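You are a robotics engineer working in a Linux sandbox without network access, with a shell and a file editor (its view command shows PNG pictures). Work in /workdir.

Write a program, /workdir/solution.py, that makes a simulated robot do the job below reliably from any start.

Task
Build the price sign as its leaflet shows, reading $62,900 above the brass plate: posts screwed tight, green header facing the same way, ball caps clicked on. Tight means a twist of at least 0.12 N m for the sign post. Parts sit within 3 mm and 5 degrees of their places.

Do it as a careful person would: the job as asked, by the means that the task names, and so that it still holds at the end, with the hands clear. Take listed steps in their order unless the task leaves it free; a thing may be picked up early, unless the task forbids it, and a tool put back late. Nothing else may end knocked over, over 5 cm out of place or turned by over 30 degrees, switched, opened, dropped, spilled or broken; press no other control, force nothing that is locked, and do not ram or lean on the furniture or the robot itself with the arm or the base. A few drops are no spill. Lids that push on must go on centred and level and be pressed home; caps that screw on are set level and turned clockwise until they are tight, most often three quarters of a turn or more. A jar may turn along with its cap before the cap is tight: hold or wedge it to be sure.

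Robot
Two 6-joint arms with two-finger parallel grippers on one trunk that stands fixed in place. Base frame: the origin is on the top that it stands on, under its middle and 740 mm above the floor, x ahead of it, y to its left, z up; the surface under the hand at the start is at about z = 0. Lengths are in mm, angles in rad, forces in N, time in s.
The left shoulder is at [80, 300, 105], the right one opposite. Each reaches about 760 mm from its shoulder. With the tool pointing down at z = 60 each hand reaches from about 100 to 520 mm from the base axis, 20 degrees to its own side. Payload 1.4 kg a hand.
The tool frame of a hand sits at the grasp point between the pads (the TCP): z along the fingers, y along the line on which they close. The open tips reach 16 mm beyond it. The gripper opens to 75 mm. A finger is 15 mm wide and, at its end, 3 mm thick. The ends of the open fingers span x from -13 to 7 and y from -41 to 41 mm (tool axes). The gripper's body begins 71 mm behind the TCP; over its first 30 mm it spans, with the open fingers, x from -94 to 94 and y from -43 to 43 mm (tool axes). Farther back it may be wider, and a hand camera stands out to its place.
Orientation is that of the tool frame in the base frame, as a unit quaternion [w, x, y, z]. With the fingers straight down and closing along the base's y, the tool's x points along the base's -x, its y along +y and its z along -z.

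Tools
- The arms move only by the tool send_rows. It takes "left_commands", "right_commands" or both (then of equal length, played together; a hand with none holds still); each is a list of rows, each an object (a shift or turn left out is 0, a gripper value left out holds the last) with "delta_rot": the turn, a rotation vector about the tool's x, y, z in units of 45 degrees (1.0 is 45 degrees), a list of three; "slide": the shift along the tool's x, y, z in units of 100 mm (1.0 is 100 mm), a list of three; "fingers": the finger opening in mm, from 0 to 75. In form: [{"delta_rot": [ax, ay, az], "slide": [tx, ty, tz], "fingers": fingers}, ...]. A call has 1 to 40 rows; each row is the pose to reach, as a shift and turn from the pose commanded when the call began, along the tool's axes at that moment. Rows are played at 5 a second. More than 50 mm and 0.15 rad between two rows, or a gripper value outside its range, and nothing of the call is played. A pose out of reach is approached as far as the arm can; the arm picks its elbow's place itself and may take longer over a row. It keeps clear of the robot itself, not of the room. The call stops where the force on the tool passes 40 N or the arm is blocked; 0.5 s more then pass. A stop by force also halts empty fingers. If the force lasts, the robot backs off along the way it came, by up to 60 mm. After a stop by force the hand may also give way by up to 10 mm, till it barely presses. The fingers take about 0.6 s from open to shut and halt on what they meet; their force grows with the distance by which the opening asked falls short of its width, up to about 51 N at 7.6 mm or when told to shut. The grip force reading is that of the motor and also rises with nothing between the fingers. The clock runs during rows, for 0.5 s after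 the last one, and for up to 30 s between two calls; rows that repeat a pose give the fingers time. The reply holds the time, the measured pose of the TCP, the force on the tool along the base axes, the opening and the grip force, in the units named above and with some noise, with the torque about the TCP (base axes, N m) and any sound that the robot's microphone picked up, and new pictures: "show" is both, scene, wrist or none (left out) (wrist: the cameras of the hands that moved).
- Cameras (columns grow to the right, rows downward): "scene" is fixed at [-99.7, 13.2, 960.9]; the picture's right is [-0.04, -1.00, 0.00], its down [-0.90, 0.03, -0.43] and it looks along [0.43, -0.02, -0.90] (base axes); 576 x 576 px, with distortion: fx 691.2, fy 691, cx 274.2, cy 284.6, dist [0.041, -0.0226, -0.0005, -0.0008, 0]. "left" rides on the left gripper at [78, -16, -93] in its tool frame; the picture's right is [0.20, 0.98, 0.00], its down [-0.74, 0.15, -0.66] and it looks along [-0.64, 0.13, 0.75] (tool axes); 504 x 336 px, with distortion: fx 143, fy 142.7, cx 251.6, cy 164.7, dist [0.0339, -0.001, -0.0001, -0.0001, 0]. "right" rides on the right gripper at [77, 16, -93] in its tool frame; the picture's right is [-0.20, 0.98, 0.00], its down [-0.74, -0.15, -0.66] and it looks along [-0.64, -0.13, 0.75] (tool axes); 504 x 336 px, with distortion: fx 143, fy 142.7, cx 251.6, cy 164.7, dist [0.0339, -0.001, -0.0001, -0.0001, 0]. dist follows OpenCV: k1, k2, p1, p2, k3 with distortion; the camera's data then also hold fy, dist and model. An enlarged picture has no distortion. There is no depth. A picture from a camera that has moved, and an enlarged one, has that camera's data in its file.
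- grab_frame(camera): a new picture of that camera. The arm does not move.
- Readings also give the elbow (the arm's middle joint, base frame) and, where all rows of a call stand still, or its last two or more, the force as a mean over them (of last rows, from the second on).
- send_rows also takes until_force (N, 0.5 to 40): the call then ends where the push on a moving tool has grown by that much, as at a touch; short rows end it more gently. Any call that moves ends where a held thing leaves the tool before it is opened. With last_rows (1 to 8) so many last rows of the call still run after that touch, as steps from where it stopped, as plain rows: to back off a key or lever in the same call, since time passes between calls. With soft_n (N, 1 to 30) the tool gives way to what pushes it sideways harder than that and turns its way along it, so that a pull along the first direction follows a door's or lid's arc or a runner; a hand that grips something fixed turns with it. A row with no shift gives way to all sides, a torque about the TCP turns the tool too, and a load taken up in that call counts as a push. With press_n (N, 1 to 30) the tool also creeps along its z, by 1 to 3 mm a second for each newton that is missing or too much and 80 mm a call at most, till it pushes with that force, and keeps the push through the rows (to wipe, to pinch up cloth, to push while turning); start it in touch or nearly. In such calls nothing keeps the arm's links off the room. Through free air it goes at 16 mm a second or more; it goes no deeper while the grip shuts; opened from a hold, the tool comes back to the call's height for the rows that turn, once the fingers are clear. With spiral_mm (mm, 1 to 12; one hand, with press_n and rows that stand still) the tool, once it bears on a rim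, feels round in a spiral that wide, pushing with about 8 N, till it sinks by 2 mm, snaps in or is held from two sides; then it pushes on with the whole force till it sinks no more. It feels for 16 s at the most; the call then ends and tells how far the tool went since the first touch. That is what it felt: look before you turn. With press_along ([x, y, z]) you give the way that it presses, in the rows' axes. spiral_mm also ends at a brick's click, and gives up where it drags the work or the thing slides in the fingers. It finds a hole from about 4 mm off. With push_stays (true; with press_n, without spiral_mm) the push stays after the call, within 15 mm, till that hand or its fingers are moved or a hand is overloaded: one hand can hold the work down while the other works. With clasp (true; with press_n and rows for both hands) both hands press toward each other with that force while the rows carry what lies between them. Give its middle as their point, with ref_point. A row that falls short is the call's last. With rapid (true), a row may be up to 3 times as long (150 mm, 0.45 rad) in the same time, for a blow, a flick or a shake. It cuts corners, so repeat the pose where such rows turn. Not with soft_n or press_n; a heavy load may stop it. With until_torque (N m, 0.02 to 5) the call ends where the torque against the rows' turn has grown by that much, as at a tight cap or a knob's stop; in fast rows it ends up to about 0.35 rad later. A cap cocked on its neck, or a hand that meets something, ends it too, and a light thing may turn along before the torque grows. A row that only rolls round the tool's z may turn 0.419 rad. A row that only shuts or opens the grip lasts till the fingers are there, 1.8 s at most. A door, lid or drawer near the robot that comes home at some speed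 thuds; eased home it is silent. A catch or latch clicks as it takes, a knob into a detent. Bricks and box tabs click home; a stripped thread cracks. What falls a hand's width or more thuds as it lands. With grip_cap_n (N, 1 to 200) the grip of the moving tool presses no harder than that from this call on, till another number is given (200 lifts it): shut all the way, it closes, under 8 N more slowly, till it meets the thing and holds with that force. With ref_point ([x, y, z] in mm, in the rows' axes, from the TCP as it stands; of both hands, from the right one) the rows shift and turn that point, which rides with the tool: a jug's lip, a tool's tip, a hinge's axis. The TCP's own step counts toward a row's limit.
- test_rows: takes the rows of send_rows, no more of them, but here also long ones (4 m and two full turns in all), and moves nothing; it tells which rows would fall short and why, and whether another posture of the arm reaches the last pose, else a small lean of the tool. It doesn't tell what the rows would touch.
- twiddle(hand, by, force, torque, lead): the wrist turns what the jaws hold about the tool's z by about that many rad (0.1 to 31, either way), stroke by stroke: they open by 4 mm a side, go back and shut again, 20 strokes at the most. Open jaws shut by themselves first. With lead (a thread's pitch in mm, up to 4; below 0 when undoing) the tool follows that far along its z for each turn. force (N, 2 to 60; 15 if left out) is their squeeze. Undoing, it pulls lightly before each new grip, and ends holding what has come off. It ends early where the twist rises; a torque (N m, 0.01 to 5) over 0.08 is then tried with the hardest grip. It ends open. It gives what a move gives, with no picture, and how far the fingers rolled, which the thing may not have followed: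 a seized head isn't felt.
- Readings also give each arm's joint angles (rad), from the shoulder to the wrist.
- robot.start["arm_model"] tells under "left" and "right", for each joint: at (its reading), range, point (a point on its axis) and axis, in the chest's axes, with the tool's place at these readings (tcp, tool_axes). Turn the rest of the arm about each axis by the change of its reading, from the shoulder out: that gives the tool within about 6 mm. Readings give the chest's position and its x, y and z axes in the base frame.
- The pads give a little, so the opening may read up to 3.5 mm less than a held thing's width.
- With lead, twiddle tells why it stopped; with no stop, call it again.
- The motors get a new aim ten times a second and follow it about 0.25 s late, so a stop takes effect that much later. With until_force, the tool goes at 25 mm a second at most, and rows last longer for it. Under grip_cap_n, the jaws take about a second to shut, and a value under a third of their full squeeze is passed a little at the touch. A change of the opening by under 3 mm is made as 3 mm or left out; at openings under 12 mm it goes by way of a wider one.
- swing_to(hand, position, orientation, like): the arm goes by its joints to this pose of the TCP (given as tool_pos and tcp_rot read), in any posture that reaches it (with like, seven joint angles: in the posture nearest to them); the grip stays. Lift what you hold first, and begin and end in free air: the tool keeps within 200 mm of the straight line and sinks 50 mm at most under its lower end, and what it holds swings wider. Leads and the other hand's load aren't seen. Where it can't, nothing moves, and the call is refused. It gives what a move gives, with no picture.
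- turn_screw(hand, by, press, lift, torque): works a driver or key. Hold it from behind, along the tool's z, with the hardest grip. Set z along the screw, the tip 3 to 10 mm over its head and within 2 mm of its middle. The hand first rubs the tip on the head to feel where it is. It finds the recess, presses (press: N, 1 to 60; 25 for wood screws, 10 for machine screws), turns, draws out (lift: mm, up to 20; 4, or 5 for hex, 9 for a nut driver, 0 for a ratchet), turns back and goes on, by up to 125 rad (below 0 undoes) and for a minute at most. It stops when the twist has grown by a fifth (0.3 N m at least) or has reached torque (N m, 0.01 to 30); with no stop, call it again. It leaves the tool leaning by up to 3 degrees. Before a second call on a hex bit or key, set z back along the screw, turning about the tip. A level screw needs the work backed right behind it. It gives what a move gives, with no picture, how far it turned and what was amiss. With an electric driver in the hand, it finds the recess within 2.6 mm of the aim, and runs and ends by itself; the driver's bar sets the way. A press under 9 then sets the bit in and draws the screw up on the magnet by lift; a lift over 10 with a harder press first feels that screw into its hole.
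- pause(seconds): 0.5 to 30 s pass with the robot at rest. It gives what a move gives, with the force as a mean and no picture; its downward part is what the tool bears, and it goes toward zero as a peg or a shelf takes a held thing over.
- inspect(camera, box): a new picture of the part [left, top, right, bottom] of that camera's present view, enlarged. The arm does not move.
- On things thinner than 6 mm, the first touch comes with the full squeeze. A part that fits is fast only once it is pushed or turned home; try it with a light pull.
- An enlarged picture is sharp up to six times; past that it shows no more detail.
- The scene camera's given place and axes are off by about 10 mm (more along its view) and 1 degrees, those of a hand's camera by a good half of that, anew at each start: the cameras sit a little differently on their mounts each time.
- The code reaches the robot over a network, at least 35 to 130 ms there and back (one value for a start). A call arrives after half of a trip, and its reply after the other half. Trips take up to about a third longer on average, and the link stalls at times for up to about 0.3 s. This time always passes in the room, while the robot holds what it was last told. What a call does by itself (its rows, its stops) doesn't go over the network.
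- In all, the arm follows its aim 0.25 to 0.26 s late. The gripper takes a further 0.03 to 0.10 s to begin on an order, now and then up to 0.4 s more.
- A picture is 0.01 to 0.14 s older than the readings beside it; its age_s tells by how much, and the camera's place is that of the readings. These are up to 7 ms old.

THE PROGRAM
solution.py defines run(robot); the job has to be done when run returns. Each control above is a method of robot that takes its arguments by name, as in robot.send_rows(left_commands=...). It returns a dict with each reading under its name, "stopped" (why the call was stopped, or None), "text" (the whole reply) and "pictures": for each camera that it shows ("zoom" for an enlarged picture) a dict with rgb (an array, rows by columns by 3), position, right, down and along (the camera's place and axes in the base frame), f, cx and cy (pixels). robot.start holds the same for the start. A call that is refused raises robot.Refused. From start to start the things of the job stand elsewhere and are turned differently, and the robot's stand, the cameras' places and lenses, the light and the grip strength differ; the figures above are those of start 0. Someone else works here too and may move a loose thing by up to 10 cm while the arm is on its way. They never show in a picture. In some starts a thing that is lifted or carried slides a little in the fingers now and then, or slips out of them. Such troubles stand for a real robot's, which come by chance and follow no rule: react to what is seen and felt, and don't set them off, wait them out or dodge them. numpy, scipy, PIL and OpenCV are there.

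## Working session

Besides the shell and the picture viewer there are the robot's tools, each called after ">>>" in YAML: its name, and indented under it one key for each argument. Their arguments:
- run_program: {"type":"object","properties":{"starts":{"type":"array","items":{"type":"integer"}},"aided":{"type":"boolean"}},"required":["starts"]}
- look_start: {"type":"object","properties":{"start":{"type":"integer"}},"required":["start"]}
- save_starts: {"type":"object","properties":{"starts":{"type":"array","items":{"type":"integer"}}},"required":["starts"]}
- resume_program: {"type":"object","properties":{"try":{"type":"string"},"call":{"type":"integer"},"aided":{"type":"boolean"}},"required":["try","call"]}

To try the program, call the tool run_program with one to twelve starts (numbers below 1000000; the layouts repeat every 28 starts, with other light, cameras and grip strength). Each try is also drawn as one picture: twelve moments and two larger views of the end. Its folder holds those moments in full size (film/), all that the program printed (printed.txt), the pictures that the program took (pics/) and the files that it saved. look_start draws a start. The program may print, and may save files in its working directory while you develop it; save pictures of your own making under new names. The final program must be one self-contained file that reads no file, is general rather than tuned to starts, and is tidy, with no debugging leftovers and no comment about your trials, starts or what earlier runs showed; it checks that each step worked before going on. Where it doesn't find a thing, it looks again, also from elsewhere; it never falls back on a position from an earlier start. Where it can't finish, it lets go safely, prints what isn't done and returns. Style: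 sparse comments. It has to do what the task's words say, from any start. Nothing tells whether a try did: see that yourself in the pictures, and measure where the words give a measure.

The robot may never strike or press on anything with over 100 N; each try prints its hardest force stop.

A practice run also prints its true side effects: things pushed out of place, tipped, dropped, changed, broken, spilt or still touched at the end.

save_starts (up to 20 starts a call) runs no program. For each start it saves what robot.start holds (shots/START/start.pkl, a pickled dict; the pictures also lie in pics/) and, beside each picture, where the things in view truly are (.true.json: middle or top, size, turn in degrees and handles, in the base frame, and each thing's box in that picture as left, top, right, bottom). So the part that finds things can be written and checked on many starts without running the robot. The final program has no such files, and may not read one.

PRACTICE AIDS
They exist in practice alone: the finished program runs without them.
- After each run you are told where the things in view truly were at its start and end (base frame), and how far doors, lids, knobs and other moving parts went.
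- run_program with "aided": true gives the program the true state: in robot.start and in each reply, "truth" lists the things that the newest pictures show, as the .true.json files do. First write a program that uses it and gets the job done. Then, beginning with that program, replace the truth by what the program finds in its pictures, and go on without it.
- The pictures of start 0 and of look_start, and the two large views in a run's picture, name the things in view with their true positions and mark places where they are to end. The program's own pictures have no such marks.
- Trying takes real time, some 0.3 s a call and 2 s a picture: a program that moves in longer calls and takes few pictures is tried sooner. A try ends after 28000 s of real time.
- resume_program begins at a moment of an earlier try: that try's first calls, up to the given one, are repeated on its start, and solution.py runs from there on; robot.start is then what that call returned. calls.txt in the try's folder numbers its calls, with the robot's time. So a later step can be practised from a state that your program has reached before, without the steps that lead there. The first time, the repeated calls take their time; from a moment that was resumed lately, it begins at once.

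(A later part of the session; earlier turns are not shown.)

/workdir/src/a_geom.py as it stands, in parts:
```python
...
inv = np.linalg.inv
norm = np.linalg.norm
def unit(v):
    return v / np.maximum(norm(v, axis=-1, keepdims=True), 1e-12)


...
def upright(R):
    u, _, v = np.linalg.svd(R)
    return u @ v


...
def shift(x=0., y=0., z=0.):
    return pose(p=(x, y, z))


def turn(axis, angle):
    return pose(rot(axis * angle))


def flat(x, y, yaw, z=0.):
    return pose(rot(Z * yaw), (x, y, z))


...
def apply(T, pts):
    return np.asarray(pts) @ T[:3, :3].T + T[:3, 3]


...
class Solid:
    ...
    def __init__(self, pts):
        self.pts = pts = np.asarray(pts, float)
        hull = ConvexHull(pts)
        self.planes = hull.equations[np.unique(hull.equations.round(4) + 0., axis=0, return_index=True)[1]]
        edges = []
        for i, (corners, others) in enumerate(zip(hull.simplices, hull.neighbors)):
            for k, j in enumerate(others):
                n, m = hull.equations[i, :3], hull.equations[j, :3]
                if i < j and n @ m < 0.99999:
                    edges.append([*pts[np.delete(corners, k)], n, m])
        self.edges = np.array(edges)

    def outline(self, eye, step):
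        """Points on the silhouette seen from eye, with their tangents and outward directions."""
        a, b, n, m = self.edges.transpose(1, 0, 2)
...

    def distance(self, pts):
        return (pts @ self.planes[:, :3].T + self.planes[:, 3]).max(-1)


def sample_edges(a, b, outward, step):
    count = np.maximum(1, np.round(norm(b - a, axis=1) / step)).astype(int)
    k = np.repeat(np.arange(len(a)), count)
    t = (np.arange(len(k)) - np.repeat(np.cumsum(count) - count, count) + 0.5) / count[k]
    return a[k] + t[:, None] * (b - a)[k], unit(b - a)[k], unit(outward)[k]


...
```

View /workdir/start0/pics/000_scene.png

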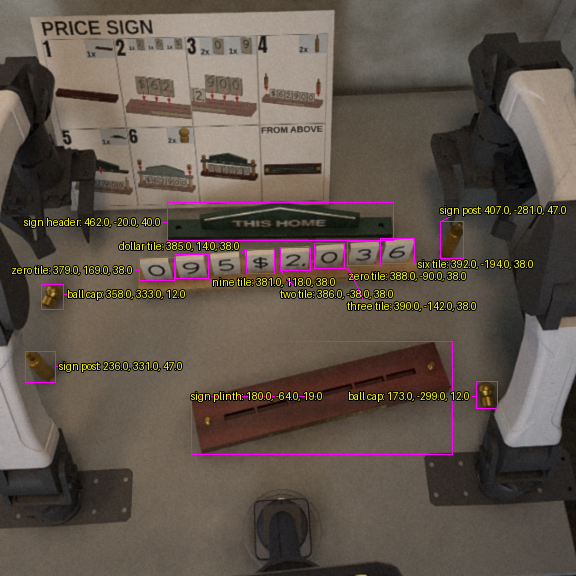

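```bash
cd /workdir; grep -l -i "sag\|grav" dev/*.py; wc -l dev/t*.py; cat dev/t8.py | head -50; cat dev/p2.py | head -60
```

```text
dev/t11.py
   15 dev/t1.py
   15 dev/t10.py
   47 dev/t11.py
   41 dev/t12.py
   13 dev/t13.py
   15 dev/t2.py
    8 dev/t3.py
   34 dev/t4.py
   26 dev/t5.py
   29 dev/t6.py
   30 dev/t7.py
    3 dev/t8.py
   33 dev/t9.py
  309 total
exec(open('dev/lib.py').read())
D=pickle.load(open(sorted(glob.glob('runs/*/data.pkl'))[-1],'rb'))['D']
grid([draw(Picture(x['pic'],(0,0)),[],gamma=.55) for x in D if not x['tag'].endswith('raw')],3)
def proj(p,X):
    X=np.atleast_2d(X)-p['position']; x,y,z=X@p['right'],X@p['down'],X@p['along']; x,y=x/z,y/z
    r=x*x+y*y;k=p['dist'];s=1+k[0]*r+k[1]*r*r
    return np.c_[p['cx']+p['f']*x*s,p['cy']+p['fy']*y*s]
def run(robot):
    L,R=Arm(robot,'left'),Arm(robot,'right')
    tr={t['name']:t for t in robot.start['truth']}
    sc=robot.start['pictures']['scene']
    D=[]
    def keep(tag,r,A=None):
        for k,p in r['pictures'].items():
            D.append(dict(tag=tag,cam=k,pic=p,side=A and A.side,q=None if A is None else A.q.copy(),T=None if A is None else A.T.copy(),gap=A and A.gap,F=A and A.F))
    def szoom(tag,X,h):
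        c=proj(sc,X)[0]; c=np.clip(c,h,576-h)
        keep(tag,robot.inspect(camera='scene',box=[int(c[0]-h),int(c[1]-h),int(c[0]+h),int(c[1]+h)]))
    pl=tr['sign plinth'];c=np.array(pl['centre']);y=np.radians(pl['yaw']);ex=np.array([np.cos(y),np.sin(y),0])
    if ex[1]>0: ex=-ex
    psi=np.degrees(np.arctan2(ex[1],ex[0]))
    for k in (-1,0,1): szoom('plinth',c+ex*k*125,52)
    h=tr['sign header'];y=np.radians(h['yaw'])
    for k in (-1,0,1): szoom('header',np.array(h['centre'])+np.array([np.cos(y),np.sin(y),0])*k*125,52)
    for n in ('nine tile','two tile','three tile'): szoom('rack',np.array(tr[n]['centre']),66)
    for A,sg in ((L,1),(R,-1)):
        A.swing(down(0),[330,250*sg,150])
        for g in (75,40,12,0):
            A.go(down(0),[330,250*sg,150],fingers=g,hold=4)
            keep('fing',robot.inspect(camera=A.side,box=[168,100,336,212]),A)
        A.go(down(0),[330,250*sg,150],fingers=40,hold=3)
        p0=psi if sg>0 else psi+180
        for s,off,z,dp,tl in ((100,0,120,0,0),(100,0,90,0,0),(60,0,90,0,0),(100,0,90,0,0),(100,0,90,10,0),(100,0,90,0,0),(100,0,90,-10,0),(100,0,90,0,0),(100,20,90,0,0),(100,0,90,0,0),(100,-20,90,0,0),(100,0,90,0,0),(0,0,90,0,0),(-50,0,100,0,0),(0,0,130,0,-30),(60,0,130,0,-45),(100,0,130,30*sg,0),(140,0,120,60*sg,0),(140,0,120,90*sg,0),(100,0,140,0,-20)):
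            P=c-ex*s*sg+np.cross([0,0,1],ex)*off;P[2]=z
            A.go(down(p0+dp,tl),P,show='wrist');A.rep();keep('raw',A.r,A)
            keep('zoom',robot.inspect(camera=A.side,box=[126,0,378,168]),A)
        A.go(down(0),[330,270*sg,150])
    pickle.dump(dict(D=D,start=robot.start),open('data.pkl','wb'))
```

```bash
cd /workdir; cat dev/t11.py; cat dev/t10.py
```

```text
exec(open('dev/lib.py').read())
exec(open('dev/kin.py').read())
from scipy.optimize import least_squares
pl,rk,tl=plinth(26),rack(215,25,16),tile(21,4)
ALL={}
for run in ('006_start7','006_start4','006_start1'):
    d=pickle.load(open(f'runs/{run}/data.pkl','rb'));D=d['D'];st=d['start']
    tr={t['name']:t for t in st['truth']}
    fl=lambda n:flat(*tr[n]['centre'][:2],tr[n]['yaw']*DEG)
    P=fl('sign plinth')
    a,b=np.array(tr['nine tile']['centre']),np.array(tr['three tile']['centre'])
    Rk=flat(*(np.array(tr['dollar tile']['centre'])+tr['two tile']['centre'])[:2]/2,np.arctan2(*(b-a)[1::-1]))
    raws=[x for x in D if x['tag']=='raw'];zs=[x for x in D if x['tag']=='zoom']
    for side in('left','right'):
        K=Kin(st,side);obs=[]
        cast=table_cast([x for x in raws if x['side']==side][0]['pic']['rgb'])
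        x0=None
        for a,b in zip(raws,zs):
            if a['side']!=side: continue
            p,z=Picture(a['pic'],cast),Picture(b['pic'],cast)
            T=a['T'];C=inv(T)@p.pose
            cam=lambda x:inv(T@twist(x)@C);R=lambda x:cam(x)@Rk
            tm=lambda p:[(p,pl,lambda x:cam(x)@P,None),(p,rk,R,lambda x:[(R(x)@shift((k-3.5)*52,0,5),tl) for k in range(8)])]
            sg=[8,8,8,.06,.06,.06]
            F=Fit(tm(p),sg,[.2,.15,.1,.06,.03] if x0 is None else [.06,.03],x0);F=Fit(tm(p)+tm(z),sg,[.03,.02,.01],F.x)
            if x0 is None:x0=F.x
            obs.append((a['q'][K.J],T,F.x,F.information,F.share,C[:3,3]))
        def feats(q):
            Tt,Pt,A=K.chain(q);w=apply(Tt,[-40,0,-110]);e=(Pt[2]+Pt[3])/2;u=(Pt[1]+Pt[2])/2
            g=np.zeros(6)
            for j in range(1,6):
                g[j]=np.cross(w-Pt[j],-Z)@A[j]*1.0+(np.cross(e-Pt[j],-Z)@A[j]*1. if j<3 else 0)+(np.cross(u-Pt[j],-Z)@A[j]*1. if j<2 else 0)
            return g/400
        G=[feats(o[0]) for o in obs]
        def pred(v,i):
            q=obs[i][0];return inv(K.fk(q))@K.fk(q+v[:6]+v[12:18]*G[i])@twist(v[6:12])
        prior=np.r_[[.03]*6,[5]*3,[.01]*3,[.02]*6]
        def res(v):
            r=[]
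            for i,o in enumerate(obs):
                S=inv(o[3])+np.diag(np.array([.4,.4,.4,.002,.002,.002])**2)
                r.append(np.linalg.cholesky(inv(S)).T@(untwist(pred(v,i))-o[2]))
            return np.r_[np.concatenate(r),v/prior]
        v=least_squares(res,np.zeros(18),x_scale=prior,loss='soft_l1').x
        E=np.array([o[2]-untwist(pred(v,i)) for i,o in enumerate(obs)]);E[:,3:]/=DEG
        print(run,side,'off',v[:6]/DEG,'mount',v[6:9],v[9:12]/DEG,'sag',v[13:]/DEG)
        print('    rms',np.sqrt((E**2).mean(0)),'max',np.abs(E).max(0),'minshare %.2f'%min(o[4] for o in obs),'C sd',np.std([o[5] for o in obs],0))
exec(open('dev/lib.py').read())
s=open('dev/t9.py').read();exec(s[s.index("d=pickle"):s.index("f=[x")])
x=[x for x in D if x['tag']=='cap'][0];p=Picture(x['pic'],cast)
m=p.map('brass')>.5;cc=p.on_plane(np.array(np.nonzero(m)).mean(1)[::-1],12)
ims=[rect(p,cc,-Y,X,(-25,25),(-20,20),10,5)]
# fingers: average the start pictures, rectified on the pad planes
for side in ('left','right'):
    tips=[]
    acc=0
    for s in range(28):
        st=pickle.load(open(f'shots/{s}/start.pkl','rb'));q=Picture(st['pictures'][side],(0,0))
        T=pose(Rotation.from_quat(np.roll(st[side+'_tcp_rot'],-1)).as_matrix(),st[side+'_tool_pos'])
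        C=inv(T)@q.pose
        if s<4: print(side,C[:3,3],rotvec(C)/DEG,q.f,q.c,q.k[:2])
grid(ims,3)
```

```bash
cd /workdir; mkdir -p old; cp -r src old/src0; python3 - <<'E'
s=open('src/a_geom.py').read()
s=s.replace('''    def distance(self, pts):
        return (pts @ self.planes[:, :3].T + self.planes[:, 3]).max(-1)
''','''    def distance(self, pts):
        """A lower bound on the distance of points from this body."""
        return np.max(self.bounds[:, :3] @ pts.T + self.bounds[:, 3:], 0)
''')
s=s.replace('''        self.edges = np.array(edges)
''','''        self.edges = np.array(edges)
        crate = np.c_[np.r_[np.eye(3), -np.eye(3)], np.r_[-pts.max(0), pts.min(0)]]
        self.bounds = np.r_[crate, self.planes] if 6 != len(self.planes) < 9 else crate
''')
s+='''


def passes_near(eye, pts, centres, radii):
    """Whether the sight line from eye to each point meets one of the balls."""
    length = norm(pts - eye, axis=1)[:, None]
    ahead = (pts - eye) @ (centres - eye).T / length
    nearest = np.clip(ahead, 0, length)
    return (((centres - eye) ** 2).sum(1) - 2 * nearest * ahead + nearest ** 2 < np.square(radii)).any(1)


class Shape:
    """Convex solids of given materials; rims are the edges of openings in upward faces."""

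    def __init__(self, *solids, rims=()):
        self.solids, self.rims = solids, np.array(rims, float).reshape(-1, 3, 3)
        self.material = solids[0][1]
        self.pts = np.vstack([solid.pts for solid, _ in solids])
        self.centre = (self.pts.min(0) + self.pts.max(0)) / 2
        self.radius = norm(self.pts - self.centre, axis=1).max()
        skin = np.vstack([self.pts] + [sample_edges(s.edges[:, 0], s.edges[:, 1], s.edges[:, 2], 8)[0] for s, _ in solids])
        self.skin = skin[np.unique((skin / 13).round(), axis=0, return_index=True)[1]]

    def hides(self, eye, pts, reach=0.995):
        hidden = passes_near(eye, pts, self.centre[None], self.radius)
        if hidden.any():
            hidden[hidden] = np.any([solid.hides(eye, pts[hidden], reach) for solid, _ in self.solids], 0)
        return hidden

    def distance(self, pts):
        return np.min([solid.distance(pts) for solid, _ in self.solids], 0)

    def contours(self, eye, step):
        """For each material: visible points of the outline, their tangents and their outward directions."""
        for solid, material in self.solids:
            p, tangent, out = solid.outline(eye, step)
            side = np.cross(tangent, unit(p - eye))
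            side = unit(side * np.sign((side * out).sum(1))[:, None])
            keep = np.ones(len(p), bool)
            for other, stuff in self.solids:
                if other is not solid:
                    keep &= ~other.hides(eye, p + 0.6 * side, np.inf if stuff == material else 0.999)
            yield material, p[keep], tangent[keep], side[keep]
        if len(self.rims) and eye[2] > self.rims[0, 0, 2]:
            p, tangent, out = sample_edges(*self.rims.transpose(1, 0, 2), step)
            keep = ~self.hides(eye, p + 0.3 * Z)
            yield "rim", p[keep], tangent[keep], out[keep]
'''
open('src/a_geom.py','w').write(s)
E
cat > src/b_vision.py <<'E'


# ---------------------------------------------------------------- pictures

def chroma(rgb):
    level = np.log(rgb + 4.)
    return level[..., 0] - level[..., 1], level[..., 1] - level[..., 2]


def ramp(x, low, high):
    return np.clip((x - low) / (high - low), 0, 1)


def table_colour(rgb):
    """The colour of the commonest chroma among the pixels of middling brightness."""
    rgb = cv2.blur(rgb.astype(np.float32), (5, 5))
    level = rgb.mean(-1)
    rgb = rgb[(level > 0.55 * np.percentile(level, 80)) & (level < 235)]
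    uv = np.stack(chroma(rgb), 1)
    near = np.ones(len(uv), bool)
    for radius in (0.12, 0.08, 0.05):
        off = norm(uv - np.median(uv[near], 0), axis=1)
        near = off <= max(radius, off.min())
    u, v = np.median(uv[near], 0)
    return (np.median(rgb[near, 1]) + 4) * np.exp([u, 0, -v]) - 4


def likeness(material, rgb, table):
    """How well colours fit a material, from 0 to 1, judged against the colour of the grey table."""
    u, v = (a - b for a, b in zip(chroma(rgb), chroma(table)))
    level = rgb.mean(-1)
    if material == "red":
        return ramp(u - 0.7 * np.maximum(v, 0), 0.06, 0.20)
    if material == "green":
        return ramp(-u, 0.11, 0.24)
    if material == "brass":
        return ramp(v, 0.28, 0.50)
    if material == "wood":
        return ramp(v, 0.08, 0.20) * ramp(u, 0.0, 0.08) * ramp(v - 0.7 * u, -0.05, 0.03)
    if material == "dark":
        return ramp(-level, -115, -80) * ramp(-np.abs(u), -0.25, -0.15) * ramp(-v, -0.2, -0.08)
    grey = ramp(-np.abs(u), -0.22, -0.12) * ramp(-v, -0.24, -0.12)
    return grey * (ramp(level / table.mean(), 1.15, 1.35) if material == "paper" else ramp(level, 35, 60))


def camera_pose(shot):
    return pose(upright(np.array([shot["right"], shot["down"], shot["along"]], float).T), shot["position"])


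class Picture:
    """A shot with its lens; its pose follows what is believed about the camera that took it."""

    def __init__(self, shot, camera):
        self.rgb = cv2.GaussianBlur(shot["rgb"].astype(np.float32), (0, 0), 0.7)
        self.camera = camera
        self.offset = inv(camera.nominal()) @ camera_pose(shot)
        self.f = np.array([shot["f"], shot.get("fy", shot["f"])])
        self.c = np.array([shot["cx"], shot["cy"]]) - 0.5
        self.k = np.array(shot.get("dist", np.zeros(5)), float)
        self.size = np.array(self.rgb.shape[1::-1])

    @property
    def pose(self):
        return self.camera.pose @ self.offset

    def distort(self, xy):
        k, x, y = self.k, xy[..., 0], xy[..., 1]
        r = np.minimum(x * x + y * y, 6.)
        s = 1 + r * (k[0] + r * (k[1] + r * k[4]))
        return np.stack([x * s + 2 * k[2] * x * y + k[3] * (r + 2 * x * x),
                         y * s + 2 * k[3] * x * y + k[2] * (r + 2 * y * y)], -1)

    def project(self, pts):
        """Pixels of points given in the camera's frame."""
        return self.distort(pts[..., :2] / np.maximum(pts[..., 2:], 1.)) * self.f + self.c

    def pixels(self, pts):
        return self.project(apply(inv(self.pose), pts))

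    def on_plane(self, px, z):
        """Where the sight lines of pixels meet the level z."""
        seen = (np.asarray(px, float) - self.c) / self.f
        xy = seen.copy()
        for _ in range(8):
            xy += 0.9 * (seen - self.distort(xy))
        C = self.pose
        ray = np.concatenate([xy, np.ones_like(xy[..., :1])], -1) @ C[:3, :3].T
        return C[:3, 3] + ray * (z - C[2, 3]) / np.minimum(ray[..., 2:], -1e-3)

    def inside(self, px, margin=2):
        return ((px >= margin) & (px < self.size - 1 - margin)).all(-1)

    def colours(self, px):
        px = px.astype(np.float32)
        return cv2.remap(self.rgb, px[..., 0], px[..., 1], cv2.INTER_LINEAR, borderMode=cv2.BORDER_REPLICATE)

    def likeness(self, material, rgb=None):
        return likeness(material, self.rgb if rgb is None else rgb, self.camera.table)

    def silhouette(self, shape, T, border=0):
        """A mask of the shape at T and the pixel of the mask's corner; None if it is far out of view."""
        local = inv(self.pose) @ T
        hulls = [self.project(apply(local, solid.pts)) for solid, _ in shape.solids]
        low, high = np.floor(np.vstack(hulls).min(0)) - border, np.ceil(np.vstack(hulls).max(0)) + border
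        if (high - low > 3 * self.size).any() or apply(local, shape.pts)[:, 2].min() < 10:
            return None
        mask = np.zeros((high - low + 1).astype(int)[::-1], np.uint8)
        for px in hulls:
            cv2.fillConvexPoly(mask, cv2.convexHull(((px - low) * 16).round().astype(np.int32)), 1, shift=4)
        return mask, low.astype(int)

    def mask(self, shape, T):
        outline = self.silhouette(shape, T)
        if outline is None:
            return np.zeros(self.size[::-1], bool)
        return window(outline[0], -outline[1], self.size) > 0


def window(image, corner, size):
    """A part of an image, filled with zeros where it reaches beyond it."""
    move = np.array([[1., 0, -corner[0]], [0, 1, -corner[1]]])
    return cv2.warpAffine(image, move, (int(size[0]), int(size[1])), flags=cv2.INTER_NEAREST)


def best_overlap(pic, votes, shape, T, play):
    """Slide a shape over the table, by play mm at most, to where it covers the most votes.

    Returns their sum, the share of the silhouette that this makes, and the new pose.
    """
    outline = pic.silhouette(shape, T)
    if outline is None:
        return 0, 0, T
    mask, corner = outline
    centre = apply(T, shape.centre)
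    reach = int(np.clip(play * pic.f[0] / norm(centre - pic.pose[:3, 3]), 2, 200))
    area = window(votes, corner - reach, np.array(mask.shape[::-1]) + 2 * reach)
    _, gain, _, spot = cv2.minMaxLoc(cv2.matchTemplate(area, mask.astype(np.float32), cv2.TM_CCORR))
    moved = pic.on_plane(pic.pixels(centre) + spot - reach, centre[2])
    return gain, gain / mask.sum(), shift(*(moved - centre)) @ T


def patches(pic, votes, least):
    """The middles of the connected patches of positive votes that show at least so many mm² of table."""
    mask = cv2.morphologyEx((votes > 0).astype(np.uint8), cv2.MORPH_CLOSE, np.ones((3, 3)))
    _, _, stats, middles = cv2.connectedComponentsWithStats(mask)
    stats, middles = stats[1:], middles[1:]
    scale = norm(pic.on_plane(middles, 20) - pic.pose[:3, 3], axis=1) / pic.f[0]
    area = stats[:, cv2.CC_STAT_AREA] * scale ** 2
    return [middles[k] for k in np.argsort(-area) if area[k] > least and stats[k, cv2.CC_STAT_AREA] > 8]


def best_pose(pic, votes, kind, middle):
    """The resting pose of a kind of thing that best explains the votes round a pixel, as best_overlap gives it."""
    shape, trials = kind.shape, []
    for rest, yaws in kind.rests:
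        centre = apply(rest, shape.centre)
        spot = pic.on_plane(middle, centre[2])
        for yaw in yaws:
            T = flat(*spot[:2], yaw) @ shift(-centre[0], -centre[1]) @ rest
            trials.append(best_overlap(pic, votes, shape, T, 0.7 * shape.radius + 10))
    T = max(trials, key=lambda trial: trial[0])[2]
    about = shift(*apply(T, shape.centre))
    return max((best_overlap(pic, votes, shape, about @ turn(Z, angle) @ inv(about) @ T, 10)
                for angle in np.linspace(-1, 1, 7) * min(0.15, 10 / shape.radius)), key=lambda trial: trial[0])


def pixel_rates(pic, T, p, normal):
    """How fast the points p of a shape at T (camera frame) move along the normals under a twist of the shape."""
    q = apply(T, p)
    px = pic.project(q)
    rate = np.stack([((pic.project(q + 0.01 * axis) - px) * normal).sum(1) / 0.01 for axis in T[:3, :3].T], 1)
    return np.c_[rate, np.cross(p, rate)]


def find_edges(pic, T, shape, doubt, hidden):
    """Match the outline of a shape at T (camera frame), whose twist has the covariance doubt, to edges.

    Returns, for each match, the shape's point, the edge's pixel and normal, the pixels searched and the
    least scatter to expect; and how many points were sought.
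    """
    eye = inv(T)[:3, 3]
    width = 2 if pic.f[0] < 250 else 3
    step = np.clip(5 * norm(eye - shape.centre) / pic.f[0], shape.radius / 60, 6)
    found, sought = [np.zeros((0, 9))], 0
    for material, p, tangent, out in shape.contours(eye, step):
        q = apply(T, p)
        keep = (q[:, 2] > 15) & pic.inside(pic.project(q), 2 * width)
        if keep.any():
            keep[keep] = ~hidden(p[keep]) & ~hidden(p[keep] + 2 * out[keep] + (material == "rim") * 0.5 * Z)
        p, q, tangent, out = p[keep], q[keep], tangent[keep], out[keep]
        px = pic.project(q)
        along = unit(pic.project(q + 0.1 * tangent @ T[:3, :3].T) - px)
        normal = along[:, ::-1] * (1, -1)
        normal *= np.sign(((pic.project(q + 0.1 * out @ T[:3, :3].T) - px) * normal).sum(1))[:, None]
        rates = pixel_rates(pic, T, p, normal)
        spread = np.sqrt(((rates @ doubt) * rates).sum(1))
        scale = norm(rates[:, :3], axis=1)
        scatter = np.maximum(0.5, 0.15 * scale)
        reach = np.minimum(3 * spread + np.maximum(3, 4 * scatter), 90)
        keep = (spread < 2 * scale) & (scale > 1) if material == "rim" else np.ones(len(p), bool)
        if not keep.any():
            continue
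        p, px, along, normal, reach, scatter = (a[keep] for a in (p, px, along, normal, reach, scatter))
        where, seen = strongest_edges(pic, material, px, along, normal, reach, width)
        found.append(np.c_[p, px + where[:, None] * normal, normal, reach, scatter][seen])
        sought += len(p)
    return np.split(np.vstack(found), [3, 5, 7, 8], axis=1), sought


def strongest_edges(pic, material, px, along, normal, reach, width):
    """How far along each normal the material ends, and whether such an edge was seen."""
    span = int(reach.max()) + 2 * width + 1
    offsets = np.arange(-span, span + 1)
    line = px[:, None] + offsets[None, :, None] * normal[:, None]
    profile = np.mean([pic.colours(line + s * along[:, None]) for s in (-1.5, 0, 1.5)], 0)
    smooth = cv2.blur(profile, (width, 1), anchor=(0, 0))
    mid = np.arange(2 * width, len(offsets) - 2 * width)
    inner, outer = smooth[:, mid - 2 * width + 1], smooth[:, mid + width]
    slope = norm(profile[:, mid + 1] - profile[:, mid - 1], axis=-1)
    if material == "rim":
        gate = ramp(np.log((inner[..., 0] + 4) / (outer[..., 0] + 4)), 0.05, 0.2)
    elif material == "white":
        gate = pic.likeness(material, inner) * ramp(norm(inner - outer, axis=-1), 5, 15)
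    elif material == "dark":
        gate = pic.likeness(material, inner) * ramp(outer.mean(-1) / (inner.mean(-1) + 4), 1.1, 1.4)
    else:
        gate = ramp(pic.likeness(material, inner) - pic.likeness(material, outer), 0.2, 0.6)
    peak = np.zeros(slope.shape, bool)
    peak[:, 1:-1] = (slope[:, 1:-1] >= slope[:, :-2]) & (slope[:, 1:-1] > slope[:, 2:])
    far = np.abs(offsets[mid]) / reach[:, None]
    score = peak * gate * np.sqrt(slope) * (1 - 0.5 * far ** 2) * (far <= 1) * pic.inside(line[:, mid], width)
    best = np.clip(score.argmax(1), 1, len(mid) - 2)
    a, b, c = (slope[np.arange(len(px)), best + d] for d in (-1, 0, 1))
    return offsets[mid][best] + 0.5 * (a - c) / np.minimum(a - 2 * b + c, -1e-6), score.max(1) > 1.2
E
python3 - <<'E'
import json,glob
for s in range(28):
  for c in ('scene','left','right'):
    for t in json.load(open(f'/workdir/shots/{s}/pics/000_{c}.true.json'))['things']:
        if t['name'] not in globals().setdefault('seen',set()) and 'tile' not in t['name'][-4:]: seen.add(t['name']);print(s,{k:v for k,v in t.items() if k!='box'})
E
grep -rh -i leaflet runs/*/*.txt | head -3
```

```text
0 {'name': 'sign plinth', 'centre': [180.0, -64.0, 19.0], 'size': [360.0, 72.0, 38.0], 'yaw': -79.0, 'tilt': 0, 'foot_top_z': [0.0, 38.0]}
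0 {'name': 'sign header', 'centre': [462.0, -20.0, 40.0], 'size': [360.0, 32.0, 80.0], 'yaw': -92.0, 'tilt': 0, 'foot_top_z': [0.0, 80.0]}
0 {'name': 'sign post', 'centre': [236.0, 331.0, 47.0], 'size': [22.0, 21.0, 93.0], 'yaw': -81.0, 'tilt': 0, 'foot_top_z': [0.0, 93.0]}
0 {'name': 'ball cap', 'centre': [358.0, 333.0, 12.0], 'size': [25.0, 25.0, 36.0], 'yaw': 159.0, 'tilt': 85, 'foot_top_z': [-2.0, 26.0]}
0 {'name': 'light bulb', 'centre': [420.0, 462.0, 38.0], 'size': [21.0, 21.0, 61.0], 'yaw': -90.0, 'tilt': 0, 'foot_top_z': [7.0, 68.0]}
0 {'name': 'bulb block', 'centre': [420.0, 510.0, 9.0], 'size': [144.0, 48.0, 18.0], 'yaw': -90.0, 'tilt': 0, 'foot_top_z': [0.0, 18.0]}
```

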